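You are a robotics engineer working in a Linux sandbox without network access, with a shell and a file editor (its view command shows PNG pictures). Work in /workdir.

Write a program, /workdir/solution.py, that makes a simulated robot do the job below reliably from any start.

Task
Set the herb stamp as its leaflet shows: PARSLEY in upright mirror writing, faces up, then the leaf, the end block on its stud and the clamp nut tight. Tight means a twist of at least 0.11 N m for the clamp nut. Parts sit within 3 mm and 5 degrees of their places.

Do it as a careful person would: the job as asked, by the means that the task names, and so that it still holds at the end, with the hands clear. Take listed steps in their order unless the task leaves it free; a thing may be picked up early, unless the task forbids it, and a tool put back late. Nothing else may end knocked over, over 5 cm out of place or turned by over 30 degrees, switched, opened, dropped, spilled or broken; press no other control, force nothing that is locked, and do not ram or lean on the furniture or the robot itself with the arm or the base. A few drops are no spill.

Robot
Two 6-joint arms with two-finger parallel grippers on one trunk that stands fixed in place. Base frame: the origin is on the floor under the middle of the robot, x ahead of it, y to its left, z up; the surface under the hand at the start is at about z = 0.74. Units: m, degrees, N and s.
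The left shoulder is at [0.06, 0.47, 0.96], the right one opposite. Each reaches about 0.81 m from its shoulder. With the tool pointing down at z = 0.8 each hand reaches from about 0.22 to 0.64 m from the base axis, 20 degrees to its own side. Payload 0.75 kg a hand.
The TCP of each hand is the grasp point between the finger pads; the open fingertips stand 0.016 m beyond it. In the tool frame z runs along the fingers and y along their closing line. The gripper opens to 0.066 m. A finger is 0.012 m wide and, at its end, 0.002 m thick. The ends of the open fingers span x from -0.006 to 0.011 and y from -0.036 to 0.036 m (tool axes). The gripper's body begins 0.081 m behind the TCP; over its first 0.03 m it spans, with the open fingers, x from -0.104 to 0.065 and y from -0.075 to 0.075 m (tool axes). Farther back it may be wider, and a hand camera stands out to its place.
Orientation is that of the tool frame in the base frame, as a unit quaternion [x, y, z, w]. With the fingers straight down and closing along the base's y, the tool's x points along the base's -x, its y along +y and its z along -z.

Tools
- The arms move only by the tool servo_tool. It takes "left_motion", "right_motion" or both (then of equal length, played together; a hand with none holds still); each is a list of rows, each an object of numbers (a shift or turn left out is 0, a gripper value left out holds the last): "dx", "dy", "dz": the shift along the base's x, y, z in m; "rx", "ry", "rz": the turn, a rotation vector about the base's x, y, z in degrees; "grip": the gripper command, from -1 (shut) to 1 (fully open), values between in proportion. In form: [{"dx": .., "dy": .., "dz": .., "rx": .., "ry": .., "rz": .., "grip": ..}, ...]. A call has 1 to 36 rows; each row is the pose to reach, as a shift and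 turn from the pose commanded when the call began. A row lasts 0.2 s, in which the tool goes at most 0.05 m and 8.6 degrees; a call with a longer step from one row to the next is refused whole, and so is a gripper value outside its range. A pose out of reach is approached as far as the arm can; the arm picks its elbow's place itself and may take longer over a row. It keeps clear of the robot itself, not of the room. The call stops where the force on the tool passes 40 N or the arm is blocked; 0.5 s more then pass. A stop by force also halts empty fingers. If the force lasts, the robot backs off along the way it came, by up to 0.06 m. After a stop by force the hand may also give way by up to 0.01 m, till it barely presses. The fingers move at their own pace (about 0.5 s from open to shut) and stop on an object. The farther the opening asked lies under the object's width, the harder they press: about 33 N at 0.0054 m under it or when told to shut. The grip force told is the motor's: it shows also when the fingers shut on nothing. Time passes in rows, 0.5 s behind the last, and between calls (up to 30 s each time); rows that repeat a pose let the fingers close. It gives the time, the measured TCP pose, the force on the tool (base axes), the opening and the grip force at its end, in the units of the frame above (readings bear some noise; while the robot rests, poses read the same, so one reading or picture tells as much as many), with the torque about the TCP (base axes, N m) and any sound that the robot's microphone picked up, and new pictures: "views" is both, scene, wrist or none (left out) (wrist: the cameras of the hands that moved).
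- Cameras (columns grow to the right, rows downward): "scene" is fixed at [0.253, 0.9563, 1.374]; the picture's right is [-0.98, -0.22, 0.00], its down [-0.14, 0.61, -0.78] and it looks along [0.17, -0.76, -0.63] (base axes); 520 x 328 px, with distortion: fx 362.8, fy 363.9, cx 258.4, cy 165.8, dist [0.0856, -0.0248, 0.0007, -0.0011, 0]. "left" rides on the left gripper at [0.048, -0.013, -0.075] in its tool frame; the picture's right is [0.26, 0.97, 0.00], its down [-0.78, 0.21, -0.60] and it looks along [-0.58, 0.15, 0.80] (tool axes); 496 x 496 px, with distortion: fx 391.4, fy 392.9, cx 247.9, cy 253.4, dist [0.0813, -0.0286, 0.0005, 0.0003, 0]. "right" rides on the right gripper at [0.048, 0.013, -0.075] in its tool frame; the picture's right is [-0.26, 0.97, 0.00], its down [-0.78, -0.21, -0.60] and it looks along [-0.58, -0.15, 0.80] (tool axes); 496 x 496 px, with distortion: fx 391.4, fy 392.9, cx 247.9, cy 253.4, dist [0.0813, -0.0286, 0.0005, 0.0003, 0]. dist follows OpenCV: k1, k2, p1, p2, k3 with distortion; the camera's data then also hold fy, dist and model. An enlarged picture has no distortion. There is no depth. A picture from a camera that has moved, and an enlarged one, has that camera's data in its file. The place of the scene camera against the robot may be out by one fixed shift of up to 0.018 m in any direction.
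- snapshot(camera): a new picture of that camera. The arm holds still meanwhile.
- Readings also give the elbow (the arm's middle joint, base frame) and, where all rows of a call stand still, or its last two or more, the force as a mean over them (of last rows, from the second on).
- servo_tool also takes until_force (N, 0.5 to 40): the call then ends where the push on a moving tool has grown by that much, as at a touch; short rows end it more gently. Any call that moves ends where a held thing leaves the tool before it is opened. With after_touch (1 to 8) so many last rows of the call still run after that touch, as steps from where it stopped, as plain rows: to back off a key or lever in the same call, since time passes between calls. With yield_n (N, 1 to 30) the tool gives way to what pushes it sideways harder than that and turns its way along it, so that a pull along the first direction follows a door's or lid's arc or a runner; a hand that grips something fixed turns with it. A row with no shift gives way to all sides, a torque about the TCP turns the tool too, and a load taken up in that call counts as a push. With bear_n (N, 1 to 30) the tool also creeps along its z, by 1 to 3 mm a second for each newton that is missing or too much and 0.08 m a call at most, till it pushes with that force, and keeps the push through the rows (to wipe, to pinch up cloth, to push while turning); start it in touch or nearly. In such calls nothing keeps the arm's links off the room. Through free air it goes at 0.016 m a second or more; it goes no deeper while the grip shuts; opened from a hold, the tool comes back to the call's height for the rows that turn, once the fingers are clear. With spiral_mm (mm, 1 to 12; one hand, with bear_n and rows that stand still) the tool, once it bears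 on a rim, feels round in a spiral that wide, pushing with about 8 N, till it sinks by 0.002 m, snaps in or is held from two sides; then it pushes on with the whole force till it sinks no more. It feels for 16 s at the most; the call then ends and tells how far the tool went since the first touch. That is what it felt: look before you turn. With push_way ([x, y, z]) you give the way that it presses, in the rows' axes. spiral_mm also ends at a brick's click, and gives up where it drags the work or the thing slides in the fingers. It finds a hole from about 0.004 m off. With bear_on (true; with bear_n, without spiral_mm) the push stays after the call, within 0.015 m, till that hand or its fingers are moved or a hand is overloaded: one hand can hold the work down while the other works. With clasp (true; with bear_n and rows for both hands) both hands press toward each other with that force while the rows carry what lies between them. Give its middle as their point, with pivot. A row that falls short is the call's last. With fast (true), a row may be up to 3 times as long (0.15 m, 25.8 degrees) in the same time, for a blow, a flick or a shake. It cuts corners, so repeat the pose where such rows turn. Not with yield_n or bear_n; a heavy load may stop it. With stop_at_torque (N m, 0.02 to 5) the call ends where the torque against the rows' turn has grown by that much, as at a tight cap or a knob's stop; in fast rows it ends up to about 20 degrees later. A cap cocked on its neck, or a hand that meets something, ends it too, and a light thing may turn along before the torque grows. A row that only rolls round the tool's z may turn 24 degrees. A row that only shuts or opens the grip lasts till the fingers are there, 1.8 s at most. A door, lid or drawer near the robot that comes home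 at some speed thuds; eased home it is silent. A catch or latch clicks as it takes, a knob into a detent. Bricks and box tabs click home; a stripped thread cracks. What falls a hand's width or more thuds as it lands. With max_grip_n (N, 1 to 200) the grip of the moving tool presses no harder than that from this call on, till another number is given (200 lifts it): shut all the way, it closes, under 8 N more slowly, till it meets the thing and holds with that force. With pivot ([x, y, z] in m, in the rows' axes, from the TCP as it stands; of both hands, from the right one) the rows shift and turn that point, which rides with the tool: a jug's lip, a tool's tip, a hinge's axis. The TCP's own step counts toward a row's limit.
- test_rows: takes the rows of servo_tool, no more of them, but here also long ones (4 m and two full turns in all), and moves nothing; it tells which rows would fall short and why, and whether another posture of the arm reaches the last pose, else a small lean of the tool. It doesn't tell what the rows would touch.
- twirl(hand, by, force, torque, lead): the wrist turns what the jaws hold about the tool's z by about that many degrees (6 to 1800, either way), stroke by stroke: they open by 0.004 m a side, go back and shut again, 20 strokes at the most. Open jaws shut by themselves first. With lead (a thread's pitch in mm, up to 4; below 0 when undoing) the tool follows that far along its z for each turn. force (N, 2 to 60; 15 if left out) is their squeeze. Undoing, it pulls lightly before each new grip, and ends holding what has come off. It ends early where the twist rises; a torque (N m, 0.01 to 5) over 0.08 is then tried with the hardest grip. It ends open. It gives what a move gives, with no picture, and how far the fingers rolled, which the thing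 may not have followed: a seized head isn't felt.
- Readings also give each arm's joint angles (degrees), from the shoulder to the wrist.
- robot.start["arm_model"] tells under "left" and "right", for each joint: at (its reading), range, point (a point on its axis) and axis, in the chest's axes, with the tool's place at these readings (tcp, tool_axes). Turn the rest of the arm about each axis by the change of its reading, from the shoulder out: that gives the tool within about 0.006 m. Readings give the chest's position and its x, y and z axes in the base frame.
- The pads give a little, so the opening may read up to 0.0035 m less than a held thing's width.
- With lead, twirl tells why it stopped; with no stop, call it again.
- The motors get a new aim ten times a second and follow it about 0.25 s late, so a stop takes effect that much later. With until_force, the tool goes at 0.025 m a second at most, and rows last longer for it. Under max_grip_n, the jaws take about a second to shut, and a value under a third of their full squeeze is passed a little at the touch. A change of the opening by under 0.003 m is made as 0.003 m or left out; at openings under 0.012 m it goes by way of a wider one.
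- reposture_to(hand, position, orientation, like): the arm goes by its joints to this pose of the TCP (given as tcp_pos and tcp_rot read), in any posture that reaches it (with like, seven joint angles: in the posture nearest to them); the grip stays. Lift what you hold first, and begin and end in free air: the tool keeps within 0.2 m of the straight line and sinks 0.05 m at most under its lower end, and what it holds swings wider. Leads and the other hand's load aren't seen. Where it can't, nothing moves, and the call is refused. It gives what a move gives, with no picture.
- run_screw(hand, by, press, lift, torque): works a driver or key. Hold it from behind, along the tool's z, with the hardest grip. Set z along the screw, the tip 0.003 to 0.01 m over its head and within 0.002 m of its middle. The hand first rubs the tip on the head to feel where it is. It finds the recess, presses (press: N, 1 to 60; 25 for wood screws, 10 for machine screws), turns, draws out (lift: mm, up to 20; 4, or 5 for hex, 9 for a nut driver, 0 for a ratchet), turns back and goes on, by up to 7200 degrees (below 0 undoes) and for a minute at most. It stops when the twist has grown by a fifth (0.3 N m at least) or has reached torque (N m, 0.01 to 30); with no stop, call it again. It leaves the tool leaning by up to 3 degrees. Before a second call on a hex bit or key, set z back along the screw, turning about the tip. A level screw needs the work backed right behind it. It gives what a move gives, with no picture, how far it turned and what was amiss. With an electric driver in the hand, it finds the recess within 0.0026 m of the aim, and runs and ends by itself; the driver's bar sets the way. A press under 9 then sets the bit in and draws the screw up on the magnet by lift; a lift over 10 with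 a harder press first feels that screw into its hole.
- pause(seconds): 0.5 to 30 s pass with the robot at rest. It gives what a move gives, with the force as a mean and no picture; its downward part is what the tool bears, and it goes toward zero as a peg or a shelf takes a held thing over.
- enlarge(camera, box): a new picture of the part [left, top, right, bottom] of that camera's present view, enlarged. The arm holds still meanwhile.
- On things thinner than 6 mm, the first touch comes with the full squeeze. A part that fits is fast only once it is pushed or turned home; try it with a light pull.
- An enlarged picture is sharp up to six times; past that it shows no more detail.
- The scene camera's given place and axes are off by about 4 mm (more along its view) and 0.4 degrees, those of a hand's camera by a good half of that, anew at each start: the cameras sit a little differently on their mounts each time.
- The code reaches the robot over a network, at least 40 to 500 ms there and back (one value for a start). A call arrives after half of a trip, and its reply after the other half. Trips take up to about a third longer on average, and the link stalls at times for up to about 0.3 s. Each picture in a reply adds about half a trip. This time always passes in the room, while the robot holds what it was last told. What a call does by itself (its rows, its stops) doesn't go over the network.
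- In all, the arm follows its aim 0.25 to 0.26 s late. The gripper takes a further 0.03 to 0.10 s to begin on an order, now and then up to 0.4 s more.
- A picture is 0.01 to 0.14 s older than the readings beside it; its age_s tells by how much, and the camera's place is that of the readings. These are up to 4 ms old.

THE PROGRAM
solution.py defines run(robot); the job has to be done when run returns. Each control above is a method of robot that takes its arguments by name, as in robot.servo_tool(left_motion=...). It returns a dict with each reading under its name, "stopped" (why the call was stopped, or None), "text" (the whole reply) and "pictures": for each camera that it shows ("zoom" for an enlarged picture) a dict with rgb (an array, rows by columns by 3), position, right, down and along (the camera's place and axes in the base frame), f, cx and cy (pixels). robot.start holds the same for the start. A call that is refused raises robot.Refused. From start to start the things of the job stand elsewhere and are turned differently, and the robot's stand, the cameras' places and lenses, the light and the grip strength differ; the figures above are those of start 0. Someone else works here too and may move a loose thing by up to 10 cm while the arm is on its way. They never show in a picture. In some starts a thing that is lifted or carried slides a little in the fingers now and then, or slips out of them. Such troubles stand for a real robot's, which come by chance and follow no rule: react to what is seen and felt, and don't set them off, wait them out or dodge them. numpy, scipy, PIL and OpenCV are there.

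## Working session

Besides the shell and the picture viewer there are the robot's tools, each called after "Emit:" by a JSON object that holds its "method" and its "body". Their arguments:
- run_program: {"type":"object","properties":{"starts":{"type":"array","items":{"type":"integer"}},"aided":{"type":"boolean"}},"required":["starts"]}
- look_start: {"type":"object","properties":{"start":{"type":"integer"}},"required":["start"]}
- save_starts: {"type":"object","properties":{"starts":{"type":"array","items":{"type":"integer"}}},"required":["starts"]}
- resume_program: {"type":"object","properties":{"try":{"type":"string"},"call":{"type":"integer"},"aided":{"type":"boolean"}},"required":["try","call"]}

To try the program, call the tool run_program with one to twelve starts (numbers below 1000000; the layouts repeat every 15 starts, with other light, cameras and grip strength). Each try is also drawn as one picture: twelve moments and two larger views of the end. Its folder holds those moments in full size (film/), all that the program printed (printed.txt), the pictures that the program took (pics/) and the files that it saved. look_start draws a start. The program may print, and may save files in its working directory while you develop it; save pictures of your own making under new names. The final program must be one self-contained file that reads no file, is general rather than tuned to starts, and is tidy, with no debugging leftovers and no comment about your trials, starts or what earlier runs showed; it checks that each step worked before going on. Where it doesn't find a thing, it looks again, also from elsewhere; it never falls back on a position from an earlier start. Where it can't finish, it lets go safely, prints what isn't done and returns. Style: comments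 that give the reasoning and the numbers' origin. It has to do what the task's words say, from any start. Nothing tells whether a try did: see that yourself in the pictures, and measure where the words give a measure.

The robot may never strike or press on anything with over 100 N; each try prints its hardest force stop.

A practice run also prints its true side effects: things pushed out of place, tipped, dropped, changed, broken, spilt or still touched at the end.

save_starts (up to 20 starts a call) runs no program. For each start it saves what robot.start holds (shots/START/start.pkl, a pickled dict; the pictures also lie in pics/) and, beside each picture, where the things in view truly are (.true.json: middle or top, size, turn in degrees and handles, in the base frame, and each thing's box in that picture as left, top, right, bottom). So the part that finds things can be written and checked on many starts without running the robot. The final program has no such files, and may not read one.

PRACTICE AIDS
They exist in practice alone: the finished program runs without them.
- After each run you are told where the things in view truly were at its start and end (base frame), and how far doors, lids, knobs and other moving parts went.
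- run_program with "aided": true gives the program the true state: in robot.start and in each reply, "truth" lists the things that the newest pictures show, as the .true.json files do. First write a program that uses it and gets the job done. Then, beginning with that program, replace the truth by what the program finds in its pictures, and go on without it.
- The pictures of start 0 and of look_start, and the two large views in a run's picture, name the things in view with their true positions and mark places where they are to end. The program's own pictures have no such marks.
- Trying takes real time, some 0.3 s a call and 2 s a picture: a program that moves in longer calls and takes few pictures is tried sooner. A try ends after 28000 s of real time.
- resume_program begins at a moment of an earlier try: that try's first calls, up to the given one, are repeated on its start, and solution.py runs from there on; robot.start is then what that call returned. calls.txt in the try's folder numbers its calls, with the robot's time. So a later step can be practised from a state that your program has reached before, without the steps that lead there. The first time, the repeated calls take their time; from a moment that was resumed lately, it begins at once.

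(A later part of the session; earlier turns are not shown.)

Emit:
{"method": "run_program", "body": {"starts": [231,232,233,234,235,236,237,238], "aided": true}}

```text
start 231: the program ran to its end; ended at 1185 s after 479 calls; force stops 0; side effects: none; picture: runs/050_start231/film.png
truly, at the start (base frame, m): stamp holder middle [0.358, -0.041, 0.758], turned 176.0 degrees; letter e block middle [0.651, 0.271, 0.755], turned -145.0 degrees; letter s block middle [0.495, 0.067, 0.755], turned 135.0 degrees; letter a block middle [0.348, 0.146, 0.755], turned 154.0 degrees; letter p block middle [0.442, 0.151, 0.755], turned 99.0 degrees; leaf block middle [0.486, 0.461, 0.755], turned 50.0 degrees; letter y block middle [0.299, 0.232, 0.755], turned 22.0 degrees; letter r block middle [0.402, 0.059, 0.755], turned -55.0 degrees; letter l block middle [0.342, 0.079, 0.755], turned -132.0 degrees; end block middle [0.536, -0.023, 0.748], turned 13.0 degrees; clamp nut middle [0.559, 0.047, 0.746], turned -42.0 degrees; letter f block middle [0.487, 0.363, 0.763], turned -90.0 degrees; letter t block middle [0.539, 0.279, 0.763], turned -90.0 degrees; letter board middle [0.539, 0.3, 0.746], turned -90.0 degrees; letter v block middle [0.591, 0.237, 0.763], turned -90.0 degrees; letter b block middle [0.591, 0.321, 0.763], turned -90.0 degrees
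truly, at the end (base frame, m): stamp holder middle [0.358, 0.031, 0.758], turned -148.0 degrees; letter e block middle [0.359, 0.031, 0.763], turned -148.0 degrees; letter s block middle [0.33, 0.014, 0.763], turned -148.0 degrees; letter a block middle [0.301, -0.005, 0.763], turned -148.0 degrees; letter p block middle [0.287, -0.014, 0.763], turned -148.0 degrees; leaf block middle [0.388, 0.049, 0.763], turned -148.0 degrees; letter y block middle [0.374, 0.04, 0.763], turned -148.0 degrees; letter r block middle [0.316, 0.005, 0.763], turned -148.0 degrees; letter l block middle [0.344, 0.023, 0.763], turned -148.0 degrees; end block middle [0.419, 0.068, 0.756], turned -149.0 degrees; clamp nut middle [0.429, 0.075, 0.77], turned 157.0 degrees; ribbon die middle [0.449, -0.56, 0.747], turned -90.0 degrees; clover die middle [0.459, -0.64, 0.747], turned -90.0 degrees; square die middle [0.464, -0.72, 0.747], turned -90.0 degrees; bridge bar middle [0.439, -0.405, 0.746], turned -87.0 degrees; piston middle [0.541, -0.605, 0.753], turned -90.0 degrees
The stamp is set, and the clamp nut took a twist of 0.21 N m.
calls 480 sim 1185 real 771 cpu 119

start 232: the program ran to its end; ended at 1310 s after 411 calls; force stops 0; side effects: none; picture: runs/050_start232/film.png
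truly, at the start (base frame, m): stamp holder middle [0.564, -0.29, 0.758], turned 82.0 degrees; letter e block middle [0.331, -0.143, 0.755], turned 56.0 degrees; letter s block middle [0.471, 0.164, 0.751], turned 70.0 degrees; letter a block middle [0.523, -0.143, 0.755], turned -93.0 degrees; letter p block middle [0.579, -0.133, 0.755], turned 1.0 degrees; leaf block middle [0.651, 0.208, 0.755], turned 134.0 degrees; letter y block middle [0.38, -0.125, 0.755], turned -43.0 degrees; letter r block middle [0.473, -0.216, 0.755], turned -145.0 degrees; letter l block middle [0.449, -0.077, 0.755], turned -6.0 degrees; end block middle [0.429, -0.374, 0.748], turned 29.0 degrees; clamp nut middle [0.436, -0.308, 0.746], turned 119.0 degrees; thumb nut middle [0.444, -0.52, 0.747], turned -90.0 degrees; thumb nut middle [0.514, -0.51, 0.747], turned -90.0 degrees; press screw middle [0.619, -0.51, 0.776], turned -90.0 degrees; screw holder middle [0.619, -0.51, 0.757], turned -90.0 degrees; herb marker middle [0.659, -0.215, 0.743], turned -86.0 degrees
truly, at the end (base frame, m): stamp holder middle [0.533, -0.289, 0.758], turned 95.0 degrees; letter e block middle [0.331, -0.143, 0.755], turned 56.0 degrees; letter s block middle [0.471, 0.164, 0.751], turned 70.0 degrees; letter a block middle [0.527, -0.222, 0.763], turned 95.0 degrees; letter p block middle [0.525, -0.205, 0.763], turned 95.0 degrees; leaf block middle [0.651, 0.208, 0.755], turned 134.0 degrees; letter y block middle [0.38, -0.125, 0.755], turned -43.0 degrees; letter r block middle [0.529, -0.24, 0.763], turned 95.0 degrees; letter l block middle [0.449, -0.077, 0.755], turned -6.0 degrees; end block middle [0.429, -0.374, 0.748], turned 29.0 degrees; bridge bar middle [0.439, -0.655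, 0.746], turned -87.0 degrees; thumb nut middle [0.444, -0.52, 0.747], turned -90.0 degrees; thumb nut middle [0.514, -0.51, 0.747], turned -90.0 degrees; press screw middle [0.619, -0.51, 0.776], turned -90.0 degrees; clover die middle [0.459, -0.89, 0.747], turned -90.0 degrees; screw holder middle [0.619, -0.51, 0.757], turned -90.0 degrees
Not done, as the S is nowhere to be seen. Still to be set: S, L, E, Y, leaf, end block, clamp nut
calls 412 sim 1309 real 984 cpu 307

start 233: the program ran to its end; ended at 866 s after 367 calls; force stops 0; side effects: none; picture: runs/050_start233/film.png
truly, at the start (base frame, m): stamp holder middle [0.327, -0.011, 0.758], turned 83.0 degrees; letter e block middle [0.471, 0.503, 0.755], turned 5.0 degrees; letter s block middle [0.47, 0.116, 0.755], turned -27.0 degrees; letter a block middle [0.532, 0.475, 0.755], turned -34.0 degrees; leaf block middle [0.712, 0.416, 0.755], turned 39.0 degrees; letter y block middle [0.506, 0.198, 0.755], turned 45.0 degrees; letter r block middle [0.309, 0.264, 0.755], turned -154.0 degrees; letter l block middle [0.38, 0.167, 0.755], turned 44.0 degrees; end block middle [0.495, -0.078, 0.748], turned -115.0 degrees; clamp nut middle [0.437, 0.023, 0.746], turned -15.0 degrees; thumb nut middle [0.444, -0.22, 0.747], turned -90.0 degrees; letter f block middle [0.487, 0.413, 0.763], turned -90.0 degrees; letter t block middle [0.539, 0.329, 0.763], turned -90.0 degrees; thumb nut middle [0.514, -0.21, 0.747], turned -90.0 degrees; letter board middle [0.539, 0.35, 0.746], turned -90.0 degrees; letter v block middle [0.591, 0.287, 0.763], turned -90.0 degrees
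truly, at the end (base frame, m): stamp holder middle [0.341, 0.02, 0.758], turned 35.0 degrees; letter e block middle [0.341, 0.019, 0.763], turned 35.0 degrees; letter s block middle [0.369, 0.038, 0.763], turned 35.0 degrees; letter a block middle [0.396, 0.058, 0.763], turned 35.0 degrees; letter p block middle [0.41, 0.067, 0.763], turned 35.0 degrees; leaf block middle [0.312, 0.0, 0.763], turned 35.0 degrees; letter y block middle [0.326, 0.009, 0.763], turned 34.0 degrees; letter r block middle [0.383, 0.048, 0.763], turned 35.0 degrees; letter l block middle [0.355, 0.029, 0.763], turned 35.0 degrees; end block middle [0.282, -0.021, 0.756], turned 34.0 degrees; clamp nut middle [0.273, -0.028, 0.77], turned -114.0 degrees; clover die middle [0.459, -0.59, 0.747], turned -90.0 degrees; square die middle [0.464, -0.67, 0.747], turned -90.0 degrees; piston middle [0.541, -0.555, 0.753], turned -90.0 degrees; letter f block middle [0.487, 0.413, 0.763], turned -90.0 degrees; bridge bar middle [0.439, -0.355, 0.746], turned -87.0 degrees
The stamp is set, and the clamp nut took a twist of 0.26 N m.
calls 368 sim 866 real 565 cpu 78

start 234: the program ran to its end; ended at 1336 s after 478 calls; force stops 0; side effects: none; picture: runs/050_start234/film.png
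truly, at the start (base frame, m): stamp holder middle [0.379, -0.039, 0.758], turned 149.0 degrees; letter e block middle [0.616, 0.005, 0.755], turned -88.0 degrees; letter s block middle [0.541, 0.328, 0.755], turned 13.0 degrees; letter a block middle [0.656, 0.106, 0.755], turned 19.0 degrees; letter p block middle [0.687, 0.226, 0.755], turned -81.0 degrees; leaf block middle [0.532, -0.178, 0.755], turned 130.0 degrees; letter y block middle [0.682, 0.293, 0.755], turned -134.0 degrees; letter r block middle [0.349, 0.059, 0.755], turned -47.0 degrees; letter l block middle [0.297, 0.11, 0.755], turned -109.0 degrees; end block middle [0.538, -0.073, 0.748], turned -168.0 degrees; clamp nut middle [0.499, -0.29, 0.746], turned 117.0 degrees; letter f block middle [0.487, 0.213, 0.763], turned -90.0 degrees; letter t block middle [0.539, 0.129, 0.763], turned -90.0 degrees; letter board middle [0.539, 0.15, 0.746], turned -90.0 degrees; letter b block middle [0.591, 0.171, 0.763], turned -90.0 degrees; letter v block middle [0.591, 0.087, 0.763], turned -90.0 degrees
truly, at the end (base frame, m): stamp holder middle [0.377, -0.042, 0.758], turned 147.0 degrees; letter e block middle [0.377, -0.043, 0.763], turned 147.0 degrees; letter s block middle [0.349, -0.024, 0.763], turned 147.0 degrees; letter a block middle [0.32, -0.006, 0.763], turned 147.0 degrees; letter p block middle [0.306, 0.003, 0.763], turned 147.0 degrees; leaf block middle [0.408, -0.062, 0.763], turned 147.0 degrees; letter y block middle [0.392, -0.052, 0.763], turned 147.0 degrees; letter r block middle [0.335, -0.015, 0.763], turned 147.0 degrees; letter l block middle [0.363, -0.033, 0.763], turned 147.0 degrees; end block middle [0.437, -0.081, 0.756], turned 146.0 degrees; clamp nut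 middle [0.447, -0.087, 0.77], turned -110.0 degrees; bridge bar middle [0.439, -0.555, 0.746], turned -87.0 degrees; ribbon die middle [0.449, -0.71, 0.747], turned -90.0 degrees; thumb nut middle [0.444, -0.42, 0.747], turned -90.0 degrees; clover die middle [0.459, -0.79, 0.747], turned -90.0 degrees; piston middle [0.541, -0.755, 0.753], turned -90.0 degrees
The stamp is set, and the clamp nut took a twist of 0.16 N m.
calls 479 sim 1335 real 773 cpu 104

start 235: the program ran to its end; ended at 1151 s after 482 calls; force stops 0; side effects: none; picture: runs/050_start235/film.png
truly, at the start (base frame, m): stamp holder middle [0.488, -0.074, 0.758], turned -111.0 degrees; letter e block middle [0.583, 0.059, 0.755], turned -146.0 degrees; letter s block middle [0.684, 0.329, 0.755], turned 134.0 degrees; letter a block middle [0.455, 0.059, 0.755], turned -130.0 degrees; letter p block middle [0.51, 0.098, 0.755], turned 87.0 degrees; leaf block middle [0.62, 0.437, 0.755], turned 81.0 degrees; letter y block middle [0.344, 0.015, 0.755], turned -140.0 degrees; letter r block middle [0.657, 0.24, 0.755], turned -44.0 degrees; letter l block middle [0.656, 0.188, 0.751], turned -85.0 degrees; end block middle [0.348, 0.27, 0.748], turned -163.0 degrees; clamp nut middle [0.396, 0.079, 0.746], turned -176.0 degrees; thumb nut middle [0.444, -0.32, 0.747], turned -90.0 degrees; letter f block middle [0.487, 0.313, 0.763], turned -90.0 degrees; thumb nut middle [0.514, -0.31, 0.747], turned -90.0 degrees; letter t block middle [0.539, 0.229, 0.763], turned -90.0 degrees; letter board middle [0.539, 0.25, 0.746], turned -90.0 degrees
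truly, at the end (base frame, m): stamp holder middle [0.376, 0.026, 0.758], turned -147.0 degrees; letter e block middle [0.377, 0.027, 0.763], turned -147.0 degrees; letter s block middle [0.348, 0.008, 0.763], turned -147.0 degrees; letter a block middle [0.32, -0.011, 0.763], turned -147.0 degrees; letter p block middle [0.306, -0.02, 0.763], turned -147.0 degrees; leaf block middle [0.406, 0.045, 0.763], turned -147.0 degrees; letter y block middle [0.391, 0.036, 0.763], turned -147.0 degrees; letter r block middle [0.334, -0.001, 0.763], turned -147.0 degrees; letter l block middle [0.363, 0.017, 0.763], turned -147.0 degrees; end block middle [0.435, 0.065, 0.756], turned -147.0 degrees; clamp nut middle [0.446, 0.072, 0.77], turned 22.0 degrees; ribbon die middle [0.449, -0.61, 0.747], turned -90.0 degrees; clover die middle [0.459, -0.69, 0.747], turned -90.0 degrees; bridge bar middle [0.439, -0.455, 0.746], turned -87.0 degrees; square die middle [0.464, -0.77, 0.747], turned -90.0 degrees; piston middle [0.541, -0.655, 0.753], turned -90.0 degrees
The stamp is set, and the clamp nut took a twist of 0.25 N m.
calls 483 sim 1151 real 809 cpu 142

start 236: the program ran to its end; ended at 1155 s after 449 calls; force stops 0; side effects: none; picture: runs/050_start236/film.png
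truly, at the start (base frame, m): stamp holder middle [0.517, 0.083, 0.758], turned 9.0 degrees; letter e block middle [0.465, 0.446, 0.755], turned 178.0 degrees; letter s block middle [0.367, 0.085, 0.755], turned -170.0 degrees; letter a block middle [0.768, 0.329, 0.755], turned -155.0 degrees; letter p block middle [0.37, 0.192, 0.755], turned -2.0 degrees; leaf block middle [0.405, 0.243, 0.755], turned 146.0 degrees; letter y block middle [0.638, 0.162, 0.755], turned 153.0 degrees; letter r block middle [0.685, 0.176, 0.755], turned 121.0 degrees; letter l block middle [0.452, 0.328, 0.755], turned 66.0 degrees; end block middle [0.432, -0.015, 0.748], turned 52.0 degrees; clamp nut middle [0.608, -0.041, 0.746], turned -44.0 degrees; letter f block middle [0.537, 0.363, 0.763], turned -90.0 degrees; letter t block middle [0.589, 0.279, 0.763], turned -90.0 degrees; letter board middle [0.589, 0.3, 0.746], turned -90.0 degrees; letter b block middle [0.641, 0.321, 0.763], turned -90.0 degrees; letter v block middle [0.641, 0.237, 0.763], turned -90.0 degrees
truly, at the end (base frame, m): stamp holder middle [0.384, 0.033, 0.758], turned 32.0 degrees; letter e block middle [0.384, 0.033, 0.763], turned 32.0 degrees; letter s block middle [0.413, 0.05, 0.763], turned 32.0 degrees; letter a block middle [0.441, 0.069, 0.763], turned 32.0 degrees; letter p block middle [0.456, 0.077, 0.763], turned 32.0 degrees; leaf block middle [0.354, 0.015, 0.763], turned 31.0 degrees; letter y block middle [0.369, 0.024, 0.763], turned 31.0 degrees; letter r block middle [0.427, 0.059, 0.763], turned 32.0 degrees; letter l block middle [0.398, 0.041, 0.763], turned 32.0 degrees; end block middle [0.324, -0.004, 0.756], turned 31.0 degrees; clamp nut middle [0.313, -0.01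, 0.77], turned -17.0 degrees; ribbon die middle [0.499, -0.56, 0.747], turned -90.0 degrees; clover die middle [0.509, -0.64, 0.747], turned -90.0 degrees; square die middle [0.514, -0.72, 0.747], turned -90.0 degrees; bridge bar middle [0.489, -0.405, 0.746], turned -87.0 degrees; piston middle [0.591, -0.605, 0.753], turned -90.0 degrees
The stamp is set, and the clamp nut took a twist of 0.23 N m.
calls 450 sim 1155 real 750 cpu 102

start 237: the program ran to its end; ended at 1372 s after 504 calls; force stops 0; side effects: none; picture: runs/050_start237/film.png
truly, at the start (base frame, m): stamp holder middle [0.545, -0.031, 0.758], turned -92.0 degrees; letter e block middle [0.662, 0.234, 0.755], turned 157.0 degrees; letter s block middle [0.454, 0.025, 0.755], turned 63.0 degrees; letter a block middle [0.455, -0.022, 0.755], turned -20.0 degrees; letter p block middle [0.341, 0.15, 0.755], turned -166.0 degrees; leaf block middle [0.323, 0.034, 0.755], turned 169.0 degrees; letter y block middle [0.606, 0.086, 0.755], turned 65.0 degrees; letter r block middle [0.509, 0.433, 0.755], turned -37.0 degrees; letter l block middle [0.546, 0.135, 0.755], turned -133.0 degrees; end block middle [0.325, -0.056, 0.748], turned 37.0 degrees; clamp nut middle [0.485, 0.109, 0.746], turned -81.0 degrees; letter f block middle [0.487, 0.313, 0.763], turned -90.0 degrees; letter t block middle [0.539, 0.229, 0.763], turned -90.0 degrees; letter board middle [0.539, 0.25, 0.746], turned -90.0 degrees; letter v block middle [0.591, 0.187, 0.763], turned -90.0 degrees; letter b block middle [0.591, 0.271, 0.763], turned -90.0 degrees
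truly, at the end (base frame, m): stamp holder middle [0.461, -0.188, 0.758], turned -91.0 degrees; letter e block middle [0.461, -0.188, 0.763], turned -91.0 degrees; letter s block middle [0.46, -0.222, 0.763], turned -91.0 degrees; letter a block middle [0.459, -0.255, 0.763], turned -91.0 degrees; letter p block middle [0.459, -0.273, 0.763], turned -91.0 degrees; leaf block middle [0.462, -0.154, 0.763], turned -91.0 degrees; letter y block middle [0.461, -0.171, 0.763], turned -91.0 degrees; letter r block middle [0.459, -0.238, 0.763], turned -91.0 degrees; letter l block middle [0.46, -0.205, 0.763], turned -91.0 degrees; end block middle [0.462, -0.118, 0.756], turned -92.0 degrees; clamp nut middle [0.463, -0.105, 0.77], turned 175.0 degrees; ribbon die middle [0.449, -0.61, 0.747], turned -90.0 degrees; clover die middle [0.459, -0.69, 0.747], turned -90.0 degrees; bridge bar middle [0.439, -0.455, 0.746], turned -87.0 degrees; square die middle [0.464, -0.77, 0.747], turned -90.0 degrees; piston middle [0.541, -0.655, 0.753], turned -90.0 degrees
The stamp is set, and the clamp nut took a twist of 0.22 N m.
calls 505 sim 1372 real 768 cpu 110

start 238: the program ran to its end; ended at 1198 s after 482 calls; force stops 0; side effects: none; picture: runs/050_start238/film.png
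truly, at the start (base frame, m): stamp holder middle [0.496, -0.101, 0.758], turned -26.0 degrees; letter e block middle [0.784, 0.43, 0.755], turned -92.0 degrees; letter s block middle [0.553, 0.041, 0.755], turned -45.0 degrees; letter a block middle [0.784, 0.367, 0.755], turned 99.0 degrees; letter p block middle [0.65, 0.107, 0.755], turned 170.0 degrees; leaf block middle [0.461, 0.216, 0.755], turned 66.0 degrees; letter y block middle [0.508, 0.238, 0.755], turned -39.0 degrees; letter r block middle [0.656, 0.429, 0.755], turned -40.0 degrees; letter l block middle [0.453, 0.283, 0.755], turned 162.0 degrees; end block middle [0.604, 0.162, 0.748], turned 34.0 degrees; clamp nut middle [0.492, 0.109, 0.746], turned -133.0 degrees; thumb nut middle [0.544, -0.27, 0.747], turned -90.0 degrees
truly, at the end (base frame, m): stamp holder middle [0.363, 0.02, 0.758], turned 29.0 degrees; letter e block middle [0.362, 0.02, 0.763], turned 29.0 degrees; letter s block middle [0.392, 0.036, 0.763], turned 29.0 degrees; letter a block middle [0.422, 0.053, 0.763], turned 29.0 degrees; letter p block middle [0.436, 0.062, 0.763], turned 29.0 degrees; leaf block middle [0.332, 0.003, 0.763], turned 29.0 degrees; letter y block middle [0.347, 0.012, 0.763], turned 29.0 degrees; letter r block middle [0.407, 0.045, 0.763], turned 29.0 degrees; letter l block middle [0.377, 0.028, 0.763], turned 29.0 degrees; end block middle [0.301, -0.015, 0.756], turned 29.0 degrees; clamp nut middle [0.291, -0.02, 0.77], turned 123.0 degrees; ribbon die middle [0.549, -0.56, 0.747], turned -90.0 degrees; clover die middle [0.559, -0.64, 0.747], turned -90.0 degrees; square die middle [0.564, -0.72, 0.747], turned -90.0 degrees; bridge bar middle [0.539, -0.405, 0.746], turned -87.0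 degrees; piston middle [0.641, -0.605, 0.753], turned -90.0 degrees
The stamp is set, and the clamp nut took a twist of 0.18 N m.
calls 483 sim 1198 real 759 cpu 106
```

```bash
cd /workdir; pgrep -af pl6; wc -l src/*; ls runs | tail -20
```

```text
    87 src/10_geometry.py
   102 src/20_view.py
   170 src/30_fit.py
   152 src/40_shapes.py
   202 src/45_find.py
   213 src/50_arm.py
   179 src/60_hand.py
    56 src/65_calibrate.py
   342 src/70_bench.py
   287 src/80_plan.py
   517 src/90_job.py
  2307 total
048_start219
048_start220
048_start221
048_start222
048_start223
049_start224
049_start225
049_start226
049_start227
049_start228
049_start229
049_start230
050_start231
050_start232
050_start233
050_start234
050_start235
050_start236
050_start237
050_start238
```

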